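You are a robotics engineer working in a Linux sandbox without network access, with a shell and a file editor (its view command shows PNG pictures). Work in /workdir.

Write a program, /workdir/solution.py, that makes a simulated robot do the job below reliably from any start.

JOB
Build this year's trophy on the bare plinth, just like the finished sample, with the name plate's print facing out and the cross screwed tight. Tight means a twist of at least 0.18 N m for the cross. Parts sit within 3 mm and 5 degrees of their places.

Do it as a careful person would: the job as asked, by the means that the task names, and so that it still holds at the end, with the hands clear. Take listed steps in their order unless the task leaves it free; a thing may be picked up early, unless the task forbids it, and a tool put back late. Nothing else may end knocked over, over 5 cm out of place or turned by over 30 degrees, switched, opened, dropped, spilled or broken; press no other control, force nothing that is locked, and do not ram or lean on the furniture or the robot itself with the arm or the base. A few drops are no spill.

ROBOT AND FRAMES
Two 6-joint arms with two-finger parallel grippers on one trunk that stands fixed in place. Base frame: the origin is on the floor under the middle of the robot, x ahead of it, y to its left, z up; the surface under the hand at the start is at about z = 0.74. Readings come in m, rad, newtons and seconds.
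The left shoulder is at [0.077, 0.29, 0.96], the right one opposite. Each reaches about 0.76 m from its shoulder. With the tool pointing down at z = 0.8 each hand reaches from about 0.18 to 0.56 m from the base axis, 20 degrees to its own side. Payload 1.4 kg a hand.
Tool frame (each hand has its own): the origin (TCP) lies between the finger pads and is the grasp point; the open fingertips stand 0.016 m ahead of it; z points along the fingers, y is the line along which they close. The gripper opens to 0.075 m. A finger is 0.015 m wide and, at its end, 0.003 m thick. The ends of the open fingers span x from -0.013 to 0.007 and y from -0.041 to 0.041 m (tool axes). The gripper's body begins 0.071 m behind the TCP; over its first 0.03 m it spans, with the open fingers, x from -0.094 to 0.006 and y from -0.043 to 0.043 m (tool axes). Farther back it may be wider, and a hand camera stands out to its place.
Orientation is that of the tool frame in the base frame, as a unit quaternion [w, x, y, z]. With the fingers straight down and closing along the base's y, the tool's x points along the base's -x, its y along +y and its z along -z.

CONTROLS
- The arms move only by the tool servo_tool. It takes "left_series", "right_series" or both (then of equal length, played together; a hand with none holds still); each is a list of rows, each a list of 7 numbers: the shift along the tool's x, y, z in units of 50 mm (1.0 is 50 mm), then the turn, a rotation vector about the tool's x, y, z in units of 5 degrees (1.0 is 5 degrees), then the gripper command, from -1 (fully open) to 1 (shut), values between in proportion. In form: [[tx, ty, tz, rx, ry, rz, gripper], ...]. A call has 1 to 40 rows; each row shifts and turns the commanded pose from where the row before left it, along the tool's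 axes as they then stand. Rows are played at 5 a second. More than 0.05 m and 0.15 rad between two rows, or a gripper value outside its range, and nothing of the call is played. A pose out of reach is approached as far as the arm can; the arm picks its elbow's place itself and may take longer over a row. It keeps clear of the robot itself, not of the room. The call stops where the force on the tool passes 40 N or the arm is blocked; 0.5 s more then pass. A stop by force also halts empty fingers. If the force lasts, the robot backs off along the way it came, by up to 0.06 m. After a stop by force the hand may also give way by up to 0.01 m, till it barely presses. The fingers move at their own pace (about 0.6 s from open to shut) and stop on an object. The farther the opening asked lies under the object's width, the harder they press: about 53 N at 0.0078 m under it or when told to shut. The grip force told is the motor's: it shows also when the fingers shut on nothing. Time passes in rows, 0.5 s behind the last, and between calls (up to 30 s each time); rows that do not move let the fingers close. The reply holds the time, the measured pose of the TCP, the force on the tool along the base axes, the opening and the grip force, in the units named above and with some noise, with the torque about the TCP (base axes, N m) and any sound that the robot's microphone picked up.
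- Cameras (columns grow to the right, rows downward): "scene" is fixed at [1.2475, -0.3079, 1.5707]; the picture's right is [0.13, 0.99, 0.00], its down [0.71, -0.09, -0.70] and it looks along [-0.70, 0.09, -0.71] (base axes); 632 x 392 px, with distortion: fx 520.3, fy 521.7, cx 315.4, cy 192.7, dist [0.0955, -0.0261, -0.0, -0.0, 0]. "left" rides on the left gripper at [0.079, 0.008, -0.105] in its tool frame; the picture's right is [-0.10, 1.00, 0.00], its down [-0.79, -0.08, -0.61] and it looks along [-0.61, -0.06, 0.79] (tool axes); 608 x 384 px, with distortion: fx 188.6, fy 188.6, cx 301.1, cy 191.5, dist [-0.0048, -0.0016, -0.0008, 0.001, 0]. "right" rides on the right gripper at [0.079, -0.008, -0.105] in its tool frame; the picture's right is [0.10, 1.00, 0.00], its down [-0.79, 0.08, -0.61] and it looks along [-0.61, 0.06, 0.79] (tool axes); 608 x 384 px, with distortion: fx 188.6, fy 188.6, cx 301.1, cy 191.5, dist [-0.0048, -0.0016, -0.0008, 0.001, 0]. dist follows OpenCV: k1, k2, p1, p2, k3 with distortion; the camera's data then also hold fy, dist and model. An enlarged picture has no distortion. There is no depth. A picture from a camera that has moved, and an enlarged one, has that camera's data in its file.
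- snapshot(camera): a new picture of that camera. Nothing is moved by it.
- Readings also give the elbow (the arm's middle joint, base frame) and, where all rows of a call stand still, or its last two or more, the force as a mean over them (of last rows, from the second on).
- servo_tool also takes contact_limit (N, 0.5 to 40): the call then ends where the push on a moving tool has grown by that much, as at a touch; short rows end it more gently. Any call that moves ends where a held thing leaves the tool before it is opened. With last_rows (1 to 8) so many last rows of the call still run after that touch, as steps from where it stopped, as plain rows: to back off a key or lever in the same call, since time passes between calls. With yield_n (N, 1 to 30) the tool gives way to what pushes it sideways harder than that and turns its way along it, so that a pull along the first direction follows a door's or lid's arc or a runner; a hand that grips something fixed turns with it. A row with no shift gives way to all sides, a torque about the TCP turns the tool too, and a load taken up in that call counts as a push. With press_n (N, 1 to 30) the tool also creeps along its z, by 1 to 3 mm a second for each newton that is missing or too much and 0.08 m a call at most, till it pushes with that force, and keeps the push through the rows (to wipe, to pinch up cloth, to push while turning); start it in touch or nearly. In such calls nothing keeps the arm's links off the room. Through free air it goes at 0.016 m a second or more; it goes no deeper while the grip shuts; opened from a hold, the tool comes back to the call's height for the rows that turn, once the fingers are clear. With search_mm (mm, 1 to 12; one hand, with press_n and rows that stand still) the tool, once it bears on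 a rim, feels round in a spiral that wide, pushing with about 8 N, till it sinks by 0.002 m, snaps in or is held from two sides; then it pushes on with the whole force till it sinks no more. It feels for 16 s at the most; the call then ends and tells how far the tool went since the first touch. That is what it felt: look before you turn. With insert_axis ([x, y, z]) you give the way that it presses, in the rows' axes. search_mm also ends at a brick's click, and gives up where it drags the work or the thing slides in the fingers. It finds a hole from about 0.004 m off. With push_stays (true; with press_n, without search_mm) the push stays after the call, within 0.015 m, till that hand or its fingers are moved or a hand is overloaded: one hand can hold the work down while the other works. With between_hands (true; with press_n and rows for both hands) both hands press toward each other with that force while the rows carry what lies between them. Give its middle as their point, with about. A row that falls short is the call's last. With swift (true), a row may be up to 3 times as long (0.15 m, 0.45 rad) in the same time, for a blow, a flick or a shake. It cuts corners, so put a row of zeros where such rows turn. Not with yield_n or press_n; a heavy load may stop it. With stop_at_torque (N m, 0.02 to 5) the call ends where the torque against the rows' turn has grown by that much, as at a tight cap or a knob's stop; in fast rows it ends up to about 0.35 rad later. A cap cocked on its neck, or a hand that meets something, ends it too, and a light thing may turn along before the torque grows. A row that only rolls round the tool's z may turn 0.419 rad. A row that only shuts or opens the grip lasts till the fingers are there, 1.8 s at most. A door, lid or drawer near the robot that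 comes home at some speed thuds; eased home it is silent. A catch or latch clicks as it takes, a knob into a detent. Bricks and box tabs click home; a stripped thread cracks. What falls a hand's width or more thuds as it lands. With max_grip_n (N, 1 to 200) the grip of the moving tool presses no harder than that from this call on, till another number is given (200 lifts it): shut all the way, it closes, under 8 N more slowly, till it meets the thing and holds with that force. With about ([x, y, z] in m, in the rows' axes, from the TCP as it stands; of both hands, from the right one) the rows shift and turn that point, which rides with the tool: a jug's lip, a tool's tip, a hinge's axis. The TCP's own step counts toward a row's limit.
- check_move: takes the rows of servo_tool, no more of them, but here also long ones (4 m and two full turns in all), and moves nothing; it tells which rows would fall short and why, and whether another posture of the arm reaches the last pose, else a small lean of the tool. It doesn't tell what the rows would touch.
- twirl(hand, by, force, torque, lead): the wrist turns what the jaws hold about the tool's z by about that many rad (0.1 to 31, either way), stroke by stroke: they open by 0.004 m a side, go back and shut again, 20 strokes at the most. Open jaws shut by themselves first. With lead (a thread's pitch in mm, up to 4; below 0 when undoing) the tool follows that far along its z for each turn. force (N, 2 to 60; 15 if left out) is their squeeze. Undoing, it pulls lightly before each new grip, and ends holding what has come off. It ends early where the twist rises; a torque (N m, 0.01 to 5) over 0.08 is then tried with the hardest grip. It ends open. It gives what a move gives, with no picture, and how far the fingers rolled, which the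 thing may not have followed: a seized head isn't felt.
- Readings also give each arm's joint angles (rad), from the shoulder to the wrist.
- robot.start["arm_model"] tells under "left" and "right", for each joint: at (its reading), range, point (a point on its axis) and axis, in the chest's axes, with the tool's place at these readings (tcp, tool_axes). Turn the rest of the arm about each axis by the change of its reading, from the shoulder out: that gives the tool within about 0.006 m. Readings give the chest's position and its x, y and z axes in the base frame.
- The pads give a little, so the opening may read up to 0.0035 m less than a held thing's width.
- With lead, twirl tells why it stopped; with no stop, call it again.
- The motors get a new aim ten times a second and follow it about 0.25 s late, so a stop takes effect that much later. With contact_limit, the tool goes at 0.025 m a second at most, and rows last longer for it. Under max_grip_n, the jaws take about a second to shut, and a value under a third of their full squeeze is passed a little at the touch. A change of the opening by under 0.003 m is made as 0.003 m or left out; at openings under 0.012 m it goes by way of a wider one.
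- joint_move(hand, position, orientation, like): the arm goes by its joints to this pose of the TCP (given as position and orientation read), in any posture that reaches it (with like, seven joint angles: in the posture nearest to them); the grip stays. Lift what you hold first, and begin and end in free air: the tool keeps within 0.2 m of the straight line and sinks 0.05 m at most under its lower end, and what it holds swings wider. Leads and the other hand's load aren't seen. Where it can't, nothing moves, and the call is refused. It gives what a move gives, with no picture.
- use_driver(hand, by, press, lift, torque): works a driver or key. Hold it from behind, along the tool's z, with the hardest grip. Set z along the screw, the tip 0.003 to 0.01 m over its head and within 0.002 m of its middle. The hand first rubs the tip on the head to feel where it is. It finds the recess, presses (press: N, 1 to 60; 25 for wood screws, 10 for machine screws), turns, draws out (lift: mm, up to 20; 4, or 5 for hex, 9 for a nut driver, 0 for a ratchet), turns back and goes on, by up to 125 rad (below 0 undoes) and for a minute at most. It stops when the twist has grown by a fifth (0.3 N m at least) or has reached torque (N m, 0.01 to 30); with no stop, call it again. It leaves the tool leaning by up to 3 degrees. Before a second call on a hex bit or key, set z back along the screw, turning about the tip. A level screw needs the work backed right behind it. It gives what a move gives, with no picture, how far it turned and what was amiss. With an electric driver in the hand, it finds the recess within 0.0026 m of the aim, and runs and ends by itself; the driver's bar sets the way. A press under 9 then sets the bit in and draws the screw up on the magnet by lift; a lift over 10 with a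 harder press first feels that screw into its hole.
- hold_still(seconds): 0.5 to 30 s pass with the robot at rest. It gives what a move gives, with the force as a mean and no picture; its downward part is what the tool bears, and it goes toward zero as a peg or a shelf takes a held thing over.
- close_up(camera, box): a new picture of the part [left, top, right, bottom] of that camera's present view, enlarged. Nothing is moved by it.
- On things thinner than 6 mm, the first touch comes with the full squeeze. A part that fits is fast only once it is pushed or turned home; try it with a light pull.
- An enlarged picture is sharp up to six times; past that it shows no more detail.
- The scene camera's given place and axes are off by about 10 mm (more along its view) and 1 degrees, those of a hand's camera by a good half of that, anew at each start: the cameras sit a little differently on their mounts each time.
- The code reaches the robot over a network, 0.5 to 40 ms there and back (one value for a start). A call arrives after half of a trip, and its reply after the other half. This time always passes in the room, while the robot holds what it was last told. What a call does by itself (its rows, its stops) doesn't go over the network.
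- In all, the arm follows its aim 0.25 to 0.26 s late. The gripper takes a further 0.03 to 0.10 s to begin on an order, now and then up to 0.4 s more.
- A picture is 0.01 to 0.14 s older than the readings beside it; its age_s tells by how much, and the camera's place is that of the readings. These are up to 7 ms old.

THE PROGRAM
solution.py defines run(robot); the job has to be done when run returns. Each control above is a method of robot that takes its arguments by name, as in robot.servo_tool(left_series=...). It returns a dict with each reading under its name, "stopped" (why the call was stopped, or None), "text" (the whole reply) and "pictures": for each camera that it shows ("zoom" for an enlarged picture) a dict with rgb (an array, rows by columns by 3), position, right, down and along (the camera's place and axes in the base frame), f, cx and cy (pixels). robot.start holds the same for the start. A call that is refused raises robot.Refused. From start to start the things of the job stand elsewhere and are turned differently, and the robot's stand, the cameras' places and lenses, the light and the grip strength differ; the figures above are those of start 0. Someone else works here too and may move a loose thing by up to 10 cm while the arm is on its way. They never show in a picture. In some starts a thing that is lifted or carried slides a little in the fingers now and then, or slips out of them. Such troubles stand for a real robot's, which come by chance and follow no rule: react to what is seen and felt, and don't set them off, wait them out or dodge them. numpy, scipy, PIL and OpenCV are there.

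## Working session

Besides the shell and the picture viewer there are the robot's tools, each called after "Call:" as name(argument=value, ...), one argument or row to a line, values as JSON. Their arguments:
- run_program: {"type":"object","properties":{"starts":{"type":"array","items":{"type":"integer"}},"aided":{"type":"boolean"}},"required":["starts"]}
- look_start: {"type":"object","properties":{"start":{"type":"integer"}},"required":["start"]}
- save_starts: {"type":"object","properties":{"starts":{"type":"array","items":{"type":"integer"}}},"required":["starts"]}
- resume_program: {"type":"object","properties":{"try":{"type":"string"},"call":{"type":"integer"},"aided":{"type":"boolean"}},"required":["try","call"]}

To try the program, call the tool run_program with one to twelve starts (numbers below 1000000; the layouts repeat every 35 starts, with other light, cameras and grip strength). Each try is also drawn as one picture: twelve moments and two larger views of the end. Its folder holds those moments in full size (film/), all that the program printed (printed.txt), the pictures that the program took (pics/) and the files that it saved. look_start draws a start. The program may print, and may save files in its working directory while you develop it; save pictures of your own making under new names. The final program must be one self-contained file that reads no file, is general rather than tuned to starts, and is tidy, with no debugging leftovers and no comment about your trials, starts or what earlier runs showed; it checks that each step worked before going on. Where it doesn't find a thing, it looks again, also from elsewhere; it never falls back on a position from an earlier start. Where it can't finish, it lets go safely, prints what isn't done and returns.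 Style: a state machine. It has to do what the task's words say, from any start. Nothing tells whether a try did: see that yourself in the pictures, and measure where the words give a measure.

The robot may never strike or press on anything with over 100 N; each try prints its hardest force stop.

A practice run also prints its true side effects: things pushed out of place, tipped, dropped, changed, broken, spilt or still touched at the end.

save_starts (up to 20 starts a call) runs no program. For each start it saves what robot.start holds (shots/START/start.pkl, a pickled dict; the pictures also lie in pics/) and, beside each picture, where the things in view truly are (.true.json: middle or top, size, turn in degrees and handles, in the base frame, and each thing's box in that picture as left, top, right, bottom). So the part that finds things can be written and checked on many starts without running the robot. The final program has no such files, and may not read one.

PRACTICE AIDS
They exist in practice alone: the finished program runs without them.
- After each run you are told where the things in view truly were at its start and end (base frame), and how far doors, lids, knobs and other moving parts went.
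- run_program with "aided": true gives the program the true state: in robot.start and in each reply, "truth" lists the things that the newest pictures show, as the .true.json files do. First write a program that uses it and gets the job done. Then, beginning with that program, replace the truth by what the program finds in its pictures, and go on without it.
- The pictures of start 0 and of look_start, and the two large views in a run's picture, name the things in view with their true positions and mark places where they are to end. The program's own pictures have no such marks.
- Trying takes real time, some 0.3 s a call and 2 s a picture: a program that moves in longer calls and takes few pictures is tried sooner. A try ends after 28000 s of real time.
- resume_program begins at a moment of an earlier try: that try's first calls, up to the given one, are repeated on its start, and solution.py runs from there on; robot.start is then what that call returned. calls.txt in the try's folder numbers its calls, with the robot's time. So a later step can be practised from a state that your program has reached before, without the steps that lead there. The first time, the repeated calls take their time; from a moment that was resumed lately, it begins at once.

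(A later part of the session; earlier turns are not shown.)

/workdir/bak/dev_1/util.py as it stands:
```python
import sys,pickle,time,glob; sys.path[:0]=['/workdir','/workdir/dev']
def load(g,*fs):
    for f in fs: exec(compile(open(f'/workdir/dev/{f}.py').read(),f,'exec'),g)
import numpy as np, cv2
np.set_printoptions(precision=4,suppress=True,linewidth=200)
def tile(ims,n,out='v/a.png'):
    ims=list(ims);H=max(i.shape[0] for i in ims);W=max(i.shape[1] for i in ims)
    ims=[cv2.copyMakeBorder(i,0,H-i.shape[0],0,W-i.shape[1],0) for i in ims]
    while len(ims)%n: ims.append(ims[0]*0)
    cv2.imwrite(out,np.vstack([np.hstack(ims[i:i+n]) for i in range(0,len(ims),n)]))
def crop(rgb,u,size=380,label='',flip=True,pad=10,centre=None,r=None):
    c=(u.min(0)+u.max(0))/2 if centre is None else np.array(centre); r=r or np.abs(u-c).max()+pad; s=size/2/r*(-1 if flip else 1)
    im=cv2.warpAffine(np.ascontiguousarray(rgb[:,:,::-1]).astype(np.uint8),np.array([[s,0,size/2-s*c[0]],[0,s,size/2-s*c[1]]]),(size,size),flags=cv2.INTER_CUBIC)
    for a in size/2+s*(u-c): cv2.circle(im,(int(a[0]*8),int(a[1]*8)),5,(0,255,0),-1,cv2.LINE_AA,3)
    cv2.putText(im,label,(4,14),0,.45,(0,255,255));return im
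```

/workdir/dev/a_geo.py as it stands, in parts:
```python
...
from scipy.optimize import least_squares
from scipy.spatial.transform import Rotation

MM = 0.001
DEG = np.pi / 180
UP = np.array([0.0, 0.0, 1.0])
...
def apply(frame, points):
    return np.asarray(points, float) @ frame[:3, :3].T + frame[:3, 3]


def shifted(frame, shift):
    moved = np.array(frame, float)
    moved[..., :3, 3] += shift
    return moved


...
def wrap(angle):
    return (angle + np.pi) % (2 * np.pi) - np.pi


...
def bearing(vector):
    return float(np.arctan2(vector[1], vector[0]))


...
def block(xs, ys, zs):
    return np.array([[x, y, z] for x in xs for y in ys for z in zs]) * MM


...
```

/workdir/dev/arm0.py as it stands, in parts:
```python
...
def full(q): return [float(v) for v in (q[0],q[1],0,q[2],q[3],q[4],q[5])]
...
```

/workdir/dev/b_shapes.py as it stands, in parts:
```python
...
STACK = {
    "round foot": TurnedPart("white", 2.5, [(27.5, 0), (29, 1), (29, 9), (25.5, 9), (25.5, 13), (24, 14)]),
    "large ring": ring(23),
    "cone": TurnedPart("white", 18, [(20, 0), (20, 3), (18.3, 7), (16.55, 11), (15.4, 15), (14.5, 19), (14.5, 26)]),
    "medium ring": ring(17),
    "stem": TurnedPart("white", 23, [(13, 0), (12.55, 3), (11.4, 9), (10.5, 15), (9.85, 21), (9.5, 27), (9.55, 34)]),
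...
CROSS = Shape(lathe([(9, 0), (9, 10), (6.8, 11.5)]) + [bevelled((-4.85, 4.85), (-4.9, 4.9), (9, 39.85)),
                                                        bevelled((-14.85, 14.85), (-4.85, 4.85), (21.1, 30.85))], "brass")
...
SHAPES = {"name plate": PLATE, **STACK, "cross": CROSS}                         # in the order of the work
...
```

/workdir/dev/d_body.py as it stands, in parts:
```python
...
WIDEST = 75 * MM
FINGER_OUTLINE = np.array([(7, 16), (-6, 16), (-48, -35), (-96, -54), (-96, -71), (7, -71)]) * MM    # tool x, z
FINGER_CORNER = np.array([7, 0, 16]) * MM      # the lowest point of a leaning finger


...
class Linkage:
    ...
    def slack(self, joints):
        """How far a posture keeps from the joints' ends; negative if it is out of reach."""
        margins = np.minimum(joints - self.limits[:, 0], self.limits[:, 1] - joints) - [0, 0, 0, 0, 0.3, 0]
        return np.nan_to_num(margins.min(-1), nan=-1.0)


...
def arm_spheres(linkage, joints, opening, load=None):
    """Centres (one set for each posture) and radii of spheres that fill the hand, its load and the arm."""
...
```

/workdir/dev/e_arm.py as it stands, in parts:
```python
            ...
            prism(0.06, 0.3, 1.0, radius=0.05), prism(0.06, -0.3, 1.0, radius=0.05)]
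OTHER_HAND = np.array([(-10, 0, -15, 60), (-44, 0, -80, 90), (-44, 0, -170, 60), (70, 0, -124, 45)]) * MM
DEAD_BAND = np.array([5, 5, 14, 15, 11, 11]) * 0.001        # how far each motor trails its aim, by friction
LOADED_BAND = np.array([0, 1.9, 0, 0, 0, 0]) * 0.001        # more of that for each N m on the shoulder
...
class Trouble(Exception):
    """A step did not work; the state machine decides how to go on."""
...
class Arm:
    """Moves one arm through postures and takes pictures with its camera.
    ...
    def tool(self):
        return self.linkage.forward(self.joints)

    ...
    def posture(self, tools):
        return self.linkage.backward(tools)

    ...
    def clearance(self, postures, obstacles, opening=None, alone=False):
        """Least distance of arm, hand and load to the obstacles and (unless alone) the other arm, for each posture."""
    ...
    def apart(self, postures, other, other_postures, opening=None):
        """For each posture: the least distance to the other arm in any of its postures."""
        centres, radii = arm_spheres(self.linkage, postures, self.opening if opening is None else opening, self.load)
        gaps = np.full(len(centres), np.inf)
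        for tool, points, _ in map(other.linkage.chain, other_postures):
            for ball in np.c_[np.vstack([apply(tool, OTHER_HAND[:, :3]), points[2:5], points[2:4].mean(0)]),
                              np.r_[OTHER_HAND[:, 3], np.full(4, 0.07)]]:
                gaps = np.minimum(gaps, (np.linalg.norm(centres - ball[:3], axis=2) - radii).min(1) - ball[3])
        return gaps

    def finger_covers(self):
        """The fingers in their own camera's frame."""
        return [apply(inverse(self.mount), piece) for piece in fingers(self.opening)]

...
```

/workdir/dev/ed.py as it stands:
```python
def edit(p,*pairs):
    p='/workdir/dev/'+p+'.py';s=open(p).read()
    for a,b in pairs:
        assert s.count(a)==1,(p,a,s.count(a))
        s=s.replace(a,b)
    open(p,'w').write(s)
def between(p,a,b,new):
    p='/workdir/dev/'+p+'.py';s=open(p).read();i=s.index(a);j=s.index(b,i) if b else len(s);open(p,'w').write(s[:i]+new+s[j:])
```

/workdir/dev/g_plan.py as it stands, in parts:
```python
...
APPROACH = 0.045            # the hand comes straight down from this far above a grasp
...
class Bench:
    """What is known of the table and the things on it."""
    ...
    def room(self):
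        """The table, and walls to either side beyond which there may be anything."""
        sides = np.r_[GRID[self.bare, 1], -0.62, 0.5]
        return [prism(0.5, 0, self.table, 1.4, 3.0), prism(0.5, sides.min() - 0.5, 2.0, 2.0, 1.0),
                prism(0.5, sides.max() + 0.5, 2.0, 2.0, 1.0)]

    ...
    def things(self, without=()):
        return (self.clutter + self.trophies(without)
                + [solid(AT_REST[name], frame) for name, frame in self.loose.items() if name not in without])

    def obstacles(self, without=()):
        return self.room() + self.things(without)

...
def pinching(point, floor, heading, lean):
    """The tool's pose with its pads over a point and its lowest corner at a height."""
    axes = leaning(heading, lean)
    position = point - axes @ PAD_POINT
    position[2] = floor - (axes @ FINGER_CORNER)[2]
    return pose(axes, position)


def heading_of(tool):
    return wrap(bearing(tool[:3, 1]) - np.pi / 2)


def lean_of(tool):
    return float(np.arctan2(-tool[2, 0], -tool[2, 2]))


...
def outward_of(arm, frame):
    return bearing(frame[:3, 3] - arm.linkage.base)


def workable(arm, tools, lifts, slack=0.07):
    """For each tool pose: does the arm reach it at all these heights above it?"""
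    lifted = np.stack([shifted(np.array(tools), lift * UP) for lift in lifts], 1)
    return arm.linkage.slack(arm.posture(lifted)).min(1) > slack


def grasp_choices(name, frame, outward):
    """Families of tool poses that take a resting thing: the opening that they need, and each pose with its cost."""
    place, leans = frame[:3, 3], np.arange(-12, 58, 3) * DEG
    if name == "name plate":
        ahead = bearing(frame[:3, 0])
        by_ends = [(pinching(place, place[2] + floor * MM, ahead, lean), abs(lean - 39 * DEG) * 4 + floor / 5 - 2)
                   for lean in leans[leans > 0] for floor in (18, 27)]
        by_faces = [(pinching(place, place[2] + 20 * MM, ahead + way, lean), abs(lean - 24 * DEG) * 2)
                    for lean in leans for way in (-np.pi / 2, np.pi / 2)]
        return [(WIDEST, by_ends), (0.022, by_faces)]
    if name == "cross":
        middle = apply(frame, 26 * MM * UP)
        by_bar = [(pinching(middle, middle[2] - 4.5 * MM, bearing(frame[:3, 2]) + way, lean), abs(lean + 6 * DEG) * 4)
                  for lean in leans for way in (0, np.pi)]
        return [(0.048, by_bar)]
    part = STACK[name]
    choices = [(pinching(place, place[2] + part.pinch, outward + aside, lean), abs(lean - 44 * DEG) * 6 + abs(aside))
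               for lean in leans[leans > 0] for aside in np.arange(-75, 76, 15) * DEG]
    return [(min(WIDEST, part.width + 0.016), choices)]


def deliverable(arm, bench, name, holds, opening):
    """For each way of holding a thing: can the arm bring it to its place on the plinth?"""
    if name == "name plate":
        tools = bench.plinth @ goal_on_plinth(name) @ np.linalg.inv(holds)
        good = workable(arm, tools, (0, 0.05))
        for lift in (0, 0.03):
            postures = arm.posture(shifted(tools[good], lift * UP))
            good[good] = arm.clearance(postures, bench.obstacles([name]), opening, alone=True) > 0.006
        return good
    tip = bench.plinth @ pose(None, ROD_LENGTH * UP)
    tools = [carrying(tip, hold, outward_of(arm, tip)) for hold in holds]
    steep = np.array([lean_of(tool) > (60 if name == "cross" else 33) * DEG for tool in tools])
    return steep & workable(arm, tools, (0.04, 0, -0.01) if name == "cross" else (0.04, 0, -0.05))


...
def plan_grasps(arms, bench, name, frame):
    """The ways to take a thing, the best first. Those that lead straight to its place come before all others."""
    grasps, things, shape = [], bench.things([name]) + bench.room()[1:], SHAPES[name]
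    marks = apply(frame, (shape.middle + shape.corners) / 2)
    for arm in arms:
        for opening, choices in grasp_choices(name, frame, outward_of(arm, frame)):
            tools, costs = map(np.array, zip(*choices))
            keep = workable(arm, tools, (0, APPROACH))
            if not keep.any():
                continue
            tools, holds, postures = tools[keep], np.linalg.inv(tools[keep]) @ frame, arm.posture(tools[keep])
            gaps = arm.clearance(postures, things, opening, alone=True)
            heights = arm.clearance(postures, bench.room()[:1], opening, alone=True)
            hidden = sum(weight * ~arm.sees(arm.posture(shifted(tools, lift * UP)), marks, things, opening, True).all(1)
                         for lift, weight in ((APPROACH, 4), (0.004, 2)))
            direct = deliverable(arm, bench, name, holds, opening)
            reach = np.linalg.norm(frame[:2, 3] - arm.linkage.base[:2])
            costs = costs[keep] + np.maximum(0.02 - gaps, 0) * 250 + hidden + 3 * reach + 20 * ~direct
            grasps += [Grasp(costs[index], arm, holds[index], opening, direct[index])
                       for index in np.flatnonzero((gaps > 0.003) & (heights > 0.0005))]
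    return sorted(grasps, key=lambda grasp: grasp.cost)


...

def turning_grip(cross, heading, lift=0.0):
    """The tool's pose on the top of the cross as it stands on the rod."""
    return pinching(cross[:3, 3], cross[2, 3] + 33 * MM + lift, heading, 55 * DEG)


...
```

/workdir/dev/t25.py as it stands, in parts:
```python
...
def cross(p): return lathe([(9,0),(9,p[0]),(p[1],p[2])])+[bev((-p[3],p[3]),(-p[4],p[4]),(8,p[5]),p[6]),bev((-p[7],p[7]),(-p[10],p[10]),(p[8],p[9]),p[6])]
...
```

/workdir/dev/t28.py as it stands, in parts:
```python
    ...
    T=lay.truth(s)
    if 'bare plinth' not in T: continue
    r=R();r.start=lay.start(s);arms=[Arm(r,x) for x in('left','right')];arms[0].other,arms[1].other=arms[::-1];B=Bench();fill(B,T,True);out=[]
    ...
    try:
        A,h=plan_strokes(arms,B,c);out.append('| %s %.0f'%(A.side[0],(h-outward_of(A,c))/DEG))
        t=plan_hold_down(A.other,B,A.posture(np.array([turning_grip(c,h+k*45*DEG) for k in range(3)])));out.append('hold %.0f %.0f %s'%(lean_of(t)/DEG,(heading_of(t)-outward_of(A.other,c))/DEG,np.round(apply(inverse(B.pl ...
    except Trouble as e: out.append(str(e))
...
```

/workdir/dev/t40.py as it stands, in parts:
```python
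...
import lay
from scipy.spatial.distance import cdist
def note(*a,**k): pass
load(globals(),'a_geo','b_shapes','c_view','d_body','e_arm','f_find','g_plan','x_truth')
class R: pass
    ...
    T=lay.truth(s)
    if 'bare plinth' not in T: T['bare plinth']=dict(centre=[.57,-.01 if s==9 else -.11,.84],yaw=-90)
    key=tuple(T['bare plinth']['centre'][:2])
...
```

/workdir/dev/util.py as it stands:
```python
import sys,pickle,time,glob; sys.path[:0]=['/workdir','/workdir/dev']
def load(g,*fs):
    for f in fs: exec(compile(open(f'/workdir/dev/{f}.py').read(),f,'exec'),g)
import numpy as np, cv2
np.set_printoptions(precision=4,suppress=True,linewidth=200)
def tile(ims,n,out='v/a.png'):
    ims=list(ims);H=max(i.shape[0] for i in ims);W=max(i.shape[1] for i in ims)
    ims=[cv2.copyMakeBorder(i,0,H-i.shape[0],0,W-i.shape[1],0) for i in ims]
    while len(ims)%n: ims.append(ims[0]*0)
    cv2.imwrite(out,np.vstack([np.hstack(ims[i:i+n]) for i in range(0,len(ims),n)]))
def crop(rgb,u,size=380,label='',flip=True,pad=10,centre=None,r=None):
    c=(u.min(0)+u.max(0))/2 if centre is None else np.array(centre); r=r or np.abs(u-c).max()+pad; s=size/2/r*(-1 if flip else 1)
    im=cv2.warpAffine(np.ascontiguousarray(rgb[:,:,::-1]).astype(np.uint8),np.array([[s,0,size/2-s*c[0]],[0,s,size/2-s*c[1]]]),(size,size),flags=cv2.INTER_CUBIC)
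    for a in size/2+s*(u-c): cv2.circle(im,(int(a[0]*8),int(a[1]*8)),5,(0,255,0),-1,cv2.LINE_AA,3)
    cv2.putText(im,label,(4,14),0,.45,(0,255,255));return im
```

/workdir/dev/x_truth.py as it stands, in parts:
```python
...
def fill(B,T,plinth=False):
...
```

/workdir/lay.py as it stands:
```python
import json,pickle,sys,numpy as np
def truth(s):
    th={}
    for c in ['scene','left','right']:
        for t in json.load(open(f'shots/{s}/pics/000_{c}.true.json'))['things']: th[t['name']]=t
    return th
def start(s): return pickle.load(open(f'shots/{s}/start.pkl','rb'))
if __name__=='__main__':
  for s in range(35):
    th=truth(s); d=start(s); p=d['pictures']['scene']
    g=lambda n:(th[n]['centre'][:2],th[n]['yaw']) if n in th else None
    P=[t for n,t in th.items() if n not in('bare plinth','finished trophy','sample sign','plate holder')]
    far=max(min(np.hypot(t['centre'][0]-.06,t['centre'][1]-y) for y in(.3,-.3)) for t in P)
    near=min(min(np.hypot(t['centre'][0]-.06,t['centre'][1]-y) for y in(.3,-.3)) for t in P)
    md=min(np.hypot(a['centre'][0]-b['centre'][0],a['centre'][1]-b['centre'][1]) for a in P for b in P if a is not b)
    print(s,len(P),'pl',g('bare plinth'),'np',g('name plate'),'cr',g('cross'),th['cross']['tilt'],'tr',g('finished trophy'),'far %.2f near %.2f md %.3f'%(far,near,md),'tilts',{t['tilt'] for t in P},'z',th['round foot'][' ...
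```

```bash
cd /workdir; python3 - <<'E'
import sys;sys.path.insert(0,'dev')
from ed import *
edit('a_geo',('from scipy.spatial.transform','from scipy.spatial.distance import cdist\nfrom scipy.spatial.transform'))
edit('e_arm',('OTHER_HAND = np.array([(-10, 0, -15, 60), (-44, 0, -80, 90), (-44, 0, -170, 60), (70, 0, -124, 45)]) * MM\n','ARMS_DISAGREE = 0.015       # how far the two arms\' notions of one place may differ\n'))
between('e_arm','        gaps = np.full(len(centres), np.inf)\n','    def finger_covers','''        theirs, their_radii = arm_spheres(other.linkage, other_postures, other.opening, other.load)
        gaps = np.full(centres.shape[:2], np.inf)
        for radius in np.unique(their_radii):
            balls = theirs[:, their_radii == radius].reshape(-1, 3)
            gaps = np.minimum(gaps, cdist(centres.reshape(-1, 3), balls).min(1).reshape(gaps.shape) - radius)
        return (gaps - radii).min(1) - ARMS_DISAGREE

''')
E
cat > dev/t41.py <<'E'
from util import *
import lay
def note(*a,**k): pass
load(globals(),'a_geo','b_shapes','c_view','d_body','e_arm','f_find','g_plan','x_truth')
class R: pass
for s,n in ((12,'cross'),(15,'medium ring')):
    T=lay.truth(s);print(s,T[n]['centre'],T[n]['yaw'],T['bare plinth']['centre'])
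    r=R();r.start=lay.start(s);arms=[Arm(r,x) for x in('left','right')];arms[0].other,arms[1].other=arms[::-1];B=Bench();fill(B,T,True)
    F=B.loose[n];names=list(SHAPES);B.built=names[:names.index(n)];B.loose={k:v for k,v in B.loose.items() if k not in B.built}
    for A in arms:
        for op,ch in grasp_choices(n,F,outward_of(A,F)):
            tools=np.array([c[0] for c in ch]);k=workable(A,tools,(0,APPROACH));print(A.side,k.sum(),len(k))
            if k.any():
                g=A.clearance(A.posture(tools[k]),B.things([n])+B.room()[1:],op,True);print(np.sort(g)[-5:]/MM,[(round(lean_of(t)/DEG),round(heading_of(t)/DEG)) for t in tools[k][np.argsort(g)[-5:]]])
E
OMP_NUM_THREADS=1 python3 dev/t41.py; python3 - <<'E'
import lay,numpy as np
print(np.array(lay.start(0)['arm_model']['left']['range']))
L=sorted((t['centre'][0],t['centre'][1],s,n) for s in range(35) for n,t in lay.truth(s).items())
print(L[:16])
E
```

```text
12 [0.58, -0.065, 0.748] -155.0 [0.47, 0.09, 0.84]
left 7 48
[-19.2324 -17.9901 -16.5109  -9.1588  -5.1907] [(51, -65), (48, -65), (45, -65), (42, -65), (39, -65)]
right 0 48
15 [0.182, -0.044, 0.745] -115.0 [0.37, 0.04, 0.84]
left 209 209
[-12.233  -11.8443  -8.2843  -7.5932  -3.5895] [(6, -10), (9, 5), (3, -10), (6, 5), (3, 5)]
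right 202 209
[-12.1946 -11.8423  -8.2471  -7.6014  -3.5994] [(6, -10), (9, 5), (3, -10), (6, 5), (3, 5)]
[[-2.58309  3.01942]
 [-1.53589  2.05949]
 [ 0.       0.     ]
 [ 0.03491  3.05433]
 [-1.53589  1.53589]
 [ 0.03491  3.10669]
 [-2.05949  2.05949]]
[(0.182, -0.044, 15, 'medium ring'), (0.195, 0.127, 17, 'crown'), (0.212, -0.336, 17, 'stem'), (0.212, 0.007, 31, 'crown'), (0.215, -0.251, 14, 'stem'), (0.215, 0.004, 17, 'small ring'), (0.222, 0.263, 27, 'cone'), (0.224, -0.047, 14, 'crown'), (0.236, 0.08, 15, 'cone'), (0.239, -0.11, 1, 'large ring'), (0.242, 0.127, 4, 'crown'), (0.248, -0.102, 27, 'stem'), (0.248, -0.052, 3, 'small ring'), (0.25, -0.25, 28, 'cross'), (0.251, 0.115, 1, 'stem'), (0.251, 0.348, 25, 'collar')]
```

```bash
cd /workdir; cat dev/e11.py; python3 - <<'E'
import sys;sys.path.insert(0,'dev')
from ed import *
edit('d_body',('''FINGER_OUTLINE = np.array([(7, 16), (-6, 16), (-48, -35), (-96, -54), (-96, -71), (7, -71)]) * MM    # tool x, z
FINGER_CORNER = np.array([7, 0, 16]) * MM      # the lowest point of a leaning finger
''','''FINGER_CORNERS = block((7, -5), (0,), (16,))   # the first is the lowest point of a finger that leans ahead
'''))
edit('g_plan',('position[2] = floor - (axes @ FINGER_CORNER)[2]','position[2] = floor - np.min(FINGER_CORNERS @ axes[2])'))
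between('g_plan','def grasp_choices(','def deliverable(','''def grasp_choices(name, frame, outward):
    """Families of tool poses that take a resting thing: the opening that they need, and each pose with its cost."""
    place, leans = frame[:3, 3], np.arange(-24, 58, 3) * DEG

    def family(point, floor, headings, best_lean, weight, extra=0.0):
        return [(pinching(point, floor, heading, lean), weight * abs(lean - best_lean * DEG) + abs(wrap(heading - outward)) + extra)
                for lean in leans for heading in headings]

    if name == "name plate":
        ahead = bearing(frame[:3, 0]) + np.array([0, np.pi])
        return [(WIDEST, family(place, place[2] + 18 * MM, ahead, 39, 4) + family(place, place[2] + 27 * MM, ahead, 39, 4, 2)),
                (0.022, family(place, place[2] + 20 * MM, ahead + np.pi / 2, 24, 2, 1))]
    if name == "cross":
        along = bearing(frame[:3, 2]) + np.array([0, np.pi])
        bar, middle = apply(frame, [26 * MM * UP, CROSS.middle])
        return [(0.048, family(bar, bar[2] - 4.5 * MM, along, -6, 4)),
                (0.058, family(middle, bar[2] - 4.5 * MM, along + np.pi / 2, 30, 2, 1))]
    part = STACK[name]
    return [(min(WIDEST, part.width + 0.016), family(place, place[2] + part.pinch, outward + np.arange(-135, 136, 15) * DEG, 44, 6))]


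''')
edit('g_plan',('''    steep = np.array([lean_of(tool) > (60 if name == "cross" else 33) * DEG for tool in tools])
''','''    steep = np.array([lean_of(tool) > (60 if name == "cross" else 33) * DEG and abs(tool[2, 1]) < 0.3 for tool in tools])
'''),
('''                       for index in np.flatnonzero((gaps > 0.003) & (heights > 0.0005))]
    return sorted(grasps, key=lambda grasp: grasp.cost)''','''                       for index in np.flatnonzero((gaps > 0.003) & (heights > 0.0005) & (direct | (name != "name plate")))]
    return sorted(grasps, key=lambda grasp: grasp.cost)'''),
('''            gaps = arm.clearance(postures, things, opening, alone=True)
''','''            gaps = np.minimum(*(arm.clearance(arm.posture(shifted(tools, lift * UP)), things, opening, alone=True)
                                for lift in (0, APPROACH)))
'''))
between('g_plan','def turning_grip(',None,'''def turning_grip(cross, heading, lean, lift=0.0):
    """The tool's pose on the top of the cross as it stands on the rod."""
    return pinching(cross[:3, 3], cross[2, 3] + 33 * MM + lift, heading, lean)


def plan_strokes(arms, bench, cross):
    """The arm and the lean that leave most room for quarter turns of the cross, and the heading at which they end."""
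    best = []
    for arm, lean in ((arm, lean) for arm in arms for lean in np.array([55, 62, 69]) * DEG):
        headings = outward_of(arm, cross) + np.arange(-70, 71, 5) * DEG
        postures = arm.posture(np.array([turning_grip(cross, heading, lean) for heading in headings]))
        gaps = arm.clearance(postures, bench.obstacles(SHAPES), 0.026, alone=True)
        room = np.minimum(np.minimum(arm.linkage.slack(postures), 0.3), np.nan_to_num(gaps) * 25)
        best += [(room[first:first + 21].min() - 0.002 * abs(first - 4) - 0.3 * (lean - 55 * DEG), arm, lean, headings[first + 1])
                 for first in range(9)]
    room, *choice = max(best, key=lambda choice: choice[0])
    if room < -0.02:
        raise Trouble("neither arm can turn the cross")
    return choice


def plan_hold_down(arm, bench, sweep):
    """The pose in which a shut hand bears on the plinth, clear of the other arm's postures."""
    points = apply(bench.plinth, block((-8, -35), (-46, 46), (0,)))
    choices = [(pinching(point, point[2], outward_of(arm, bench.plinth) + aside, lean), abs(lean - 0.6) + abs(aside) / 2 + index // 2)
               for index, point in enumerate(points) for lean in np.arange(20, 61, 5) * DEG for aside in np.arange(-70, 71, 10) * DEG]
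    tools, costs = map(np.array, zip(*choices))
    keep = workable(arm, tools, (0, APPROACH))
    gaps = np.inf
    for lift in (0.012, APPROACH):
        postures = arm.posture(shifted(tools[keep], lift * UP))
        gaps = np.minimum(gaps, np.minimum(arm.clearance(postures, bench.obstacles(), 0.0, alone=True) + 0.01,
                                           arm.apart(postures, arm.other, sweep, 0.0)))
    if not np.any(gaps > 0.012):
        raise Trouble("the %s hand has no room to hold the plinth down" % arm.side)
    return tools[keep][np.argmin(costs[keep] - 200 * np.minimum(gaps, 0.021))]
''')
edit('t28',('A,h=plan_strokes(arms,B,c);out.append(\'| %s %.0f\'%(A.side[0],','A,l,h=plan_strokes(arms,B,c);A.opening=.026;out.append(\'| %s%.0f %.0f\'%(A.side[0],l/DEG,'),('h+k*45*DEG)','h+k*45*DEG,l)'),("    if 'bare plinth' not in T: continue","    if 'bare plinth' not in T: T['bare plinth']=dict(centre=[.57,-.01 if s==9 else -.11,.84],yaw=-90)"))
E
(OMP_NUM_THREADS=1 python3 dev/t28.py $(seq 0 16) > v/p1.txt &  OMP_NUM_THREADS=1 python3 dev/t28.py $(seq 17 34) > v/p2.txt; wait; cat v/p1.txt v/p2.txt | sed 's/  */ /g')
```

```text
def tr(robot,A,n='cross'):
    r=robot.snapshot(camera='scene');T={t['name']:t for t in r['truth']}
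    for k in(n,'bare plinth'):
        t=T.get(k);print('   truth',k,t and (t['centre'],t['yaw'],t['tilt'],t['foot_top_z']))
def main(robot):
    J=restore(RESUME,robot);A=J.arm;B=J.bench
    tip=B.plinth@pose(None,ROD_LENGTH*UP);hs=np.arange(-90,91,10)*DEG
    Q=A.posture(np.array([carrying(tip,J.hold,outward_of(A,tip)+h) for h in hs]))
    print(A.linkage.slack(Q),A.clearance(Q,B.obstacles(['rod','crown']),alone=True))
    seen,offset,shoulder=J.align(.5);J.aligned=seen,offset,shoulder
    checkpoint(J,'start cross')
    before=A.tool@J.hold
    A.move(A.joints+(offset[2]+0.007)*shoulder,0.003)
    note('entered',((A.tool@J.hold)[:3,3]-before[:3,3])/MM,A.force)
    tip,offset=J.sight(seen);tr(robot,A)
    J.lookout.rest(A.other,B.obstacles())
    J.tip=tip;J.offset=offset
    checkpoint(J,'stroke cross')
    h0=heading_of(A.tool)
    for k in range(1,6):
        tools=np.array([carrying(shifted(tip,(offset[2]-.002-.002*a/360)*UP),J.hold,h0-a*DEG) for a in np.linspace(k*20-18,k*20,10)])
        A.move(A.posture(tools),.006)
        note('turn',(heading_of(A.tool)-h0)/DEG,((A.tool@J.hold)[:3,3]-tip[:3,3])/MM,A.force,A.reply[A.side+'_ft_torque']);tr(robot,A)
        A.other.look(apply(tip,CROSS.corners)-[0,0,.01],1.2)
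    print(A.reply['text'])
    checkpoint(J,'stroked cross')
0 r39 r45 l42 l45 r45 r45 l42 l45 l51 l45 l-0 | l55 -45 hold 55 40 [ -8. -46.] 6.3s
1 r15 r42 r54 l45 r42 l45 l45 l39 r45 l45 r-6 | l55 -45 hold 55 20 [ -8. -46.] 8.4s
2 r39 r42 l45 l45 r45 r42 l45 l45 r45 l45 r-6 | l55 -45 hold 55 30 [ -8. -46.] 7.4s
3 r39 r45 r45 l45 r45 r45 r45 r36 r45 l45 *r-6 ->(0.36 0.09) l-6 | l55 -45 hold 55 30 [ -8. -46.] 11.4s
4 r39 r45 l42 l45 r45 l42 l45 l45 r45 l45 *r45 ->(0.33 -0.03) l-6 | l55 -45 hold 55 30 [ -8. -46.] 12.4s
5 r39 l45 r45 l45 l42 r45 l45 l45 l45 r45 r-3 | l55 -45 hold 55 30 [ -8. -46.] 9.6s
6 r39 r42 r42 l45 r45 r45 l45 l45 r45 l45 *r30 ->(0.40 -0.47) r-6 | l55 -45 hold 55 30 [ -8. -46.] 11.3s
7 r39 r45 l45 l45 l45 r54 l45 r45 r45 l45 r-15 | l55 -45 hold 55 40 [ -8. -46.] 6.5s
8 r39 r45 l39 l45 r45 r45 l45 r45 l45 l45 *l30 ->(0.44 0.40) l-6 | l55 -45 hold 55 30 [ -8. -46.] 9.9s
9 r39 r45 l45 l45 r45 r45 l45 l45 r45 l45 r-6 | r55 -45 hold 55 -40 [-8. 46.] 6.8s
10 r39 r45 r45 l45 r45 r45 l45 l45 r45 r45 *l24 ->(0.29 -0.02) r-6 | l55 -45 hold 55 40 [ -8. -46.] 9.3s
11 r39 r42 l45 l45 r45 r45 l45 r45 r45 l45 r-6 | l55 -45 hold 55 30 [ -8. -46.] 6.9s
12 r39 r45 r45 l45 r45 r45 l45 l45 r45 l45 *r30 ->(0.44 -0.36) r-6 | l55 -45 hold 55 40 [ -8. -46.] 10.8s
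13 r39 r42 l42 l45 l36 r45 l45 l45 r42 l45 *l0 ->(0.33 0.03) r-6 | l55 -45 hold 55 30 [ -8. -46.] 10.7s
14 r15 r45 r42 l45 r45 l45 l45 l45 r45 l51 r-6 | l55 -45 hold 55 20 [ -8. -46.] 10.4s
15 r18 r45 r39 l45 *r-3(11) ->(0.42 -0.48) r45 r45 r45 l45 r45 l45 *r-6 ->(0.33 -0.15) r-6 | l55 -45 hold 55 20 [ -8. -46.] 18.7s
16 r39 r45 l42 r45 r45 r45 r45 l45 r45 r45 l-6 | l55 -45 hold 55 30 [ -8. -46.] 8.2s
17 r15 r42 l42 l45 r42 l57(8) r54(6) l45 l42 r48(7) *r-6 ->(0.32 0.16) l-6 | l55 -45 hold 55 20 [ -8. -46.] 11.0s
18 r39 r45 l48 l48 r45 r45 r45 l48 r45 l48 r-6 | r55 -45 hold 55 -40 [-8. 46.] 7.8s
19 r39 r45 l42 l45 l45 r45 l45 l45 r45 l45 l-6 | l55 -45 hold 55 30 [ -8. -46.] 9.6s
20 r39 r45 l45 l45 r45 r45 r45 l45 r42 l45 l-15 | l55 -45 hold 55 30 [ -8. -46.] 8.1s
21 r39 r45 l42 r45 r45 r45 l45 l42 l45 l45 r-9 | l55 -45 hold 55 30 [ -8. -46.] 9.8s
22 r39 r45 l45 l45 r45 r45 l45 r45 l45 l45 r-6 | l55 -45 hold 55 30 [ -8. -46.] 8.5s
23 r39 r45 l45 l45 l45 r45 l45 l42 r45 l45 *l6 ->(0.44 0.36) l-6 | l55 -45 hold 55 30 [ -8. -46.] 11.9s
24 r39 r45 l45 l45 r45 r45 l45 l45 r42 l45 l-3 | l55 -45 hold 55 30 [ -8. -46.] 7.6s
25 r39 r45 l45 l45 r45 r45 l45 l45 r45 l45 *l24 ->(0.37 -0.13) r-6 | l55 -45 hold 55 30 [ -8. -46.] 12.1s
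26 r39 r42 l45 l45 r45 r45 l45 r45 r45 l45 *r3 ->(0.36 0.09) l-6 | l55 -45 hold 55 30 [ -8. -46.] 14.7s
27 r39 r45 l42 r51 r42 r45 l45 l45 r45 r45 r-6 | l55 -45 hold 55 30 [ -8. -46.] 9.5s
28 r39 l45 l42 l45 r45 r45 l42 l45 r39 l45 *r-6 ->(0.36 0.13) l-6 | l55 -45 hold 55 30 [ -8. -46.] 12.0s
29 r42 r45 l45 l45 r45 r45 l45 l45 r45 r42 *r36 ->(0.40 0.13) l-6 | l55 -45 hold 55 30 [ -8. -46.] 9.8s
30 r39 l45 r42 r45 r45 r45 l45 l45 r45 l45 r-6 | l55 -45 hold 55 30 [ -8. -46.] 9.1s
31 r39 r45 r45 r45 l54 stem:NONE r45 r45 r45 r48 l12 | r55 -45 hold 55 -40 [-8. 46.] 8.2s
32 r39 r45 r45 l45 r45 r45 l45 l45 r45 l45 r-6 | l55 -45 hold 55 30 [ -8. -46.] 7.3s
33 r39 r45 l45 l45 l45 l42 l45 l45 r42 l45 l-6(7) | l55 -45 hold 55 40 [ -8. -46.] 7.3s
34 r39 l45 l45 l45 r45 r45 l45 l45 r45 r45 r-6 | l55 -45 hold 55 30 [ -8. -46.] 5.2s
```

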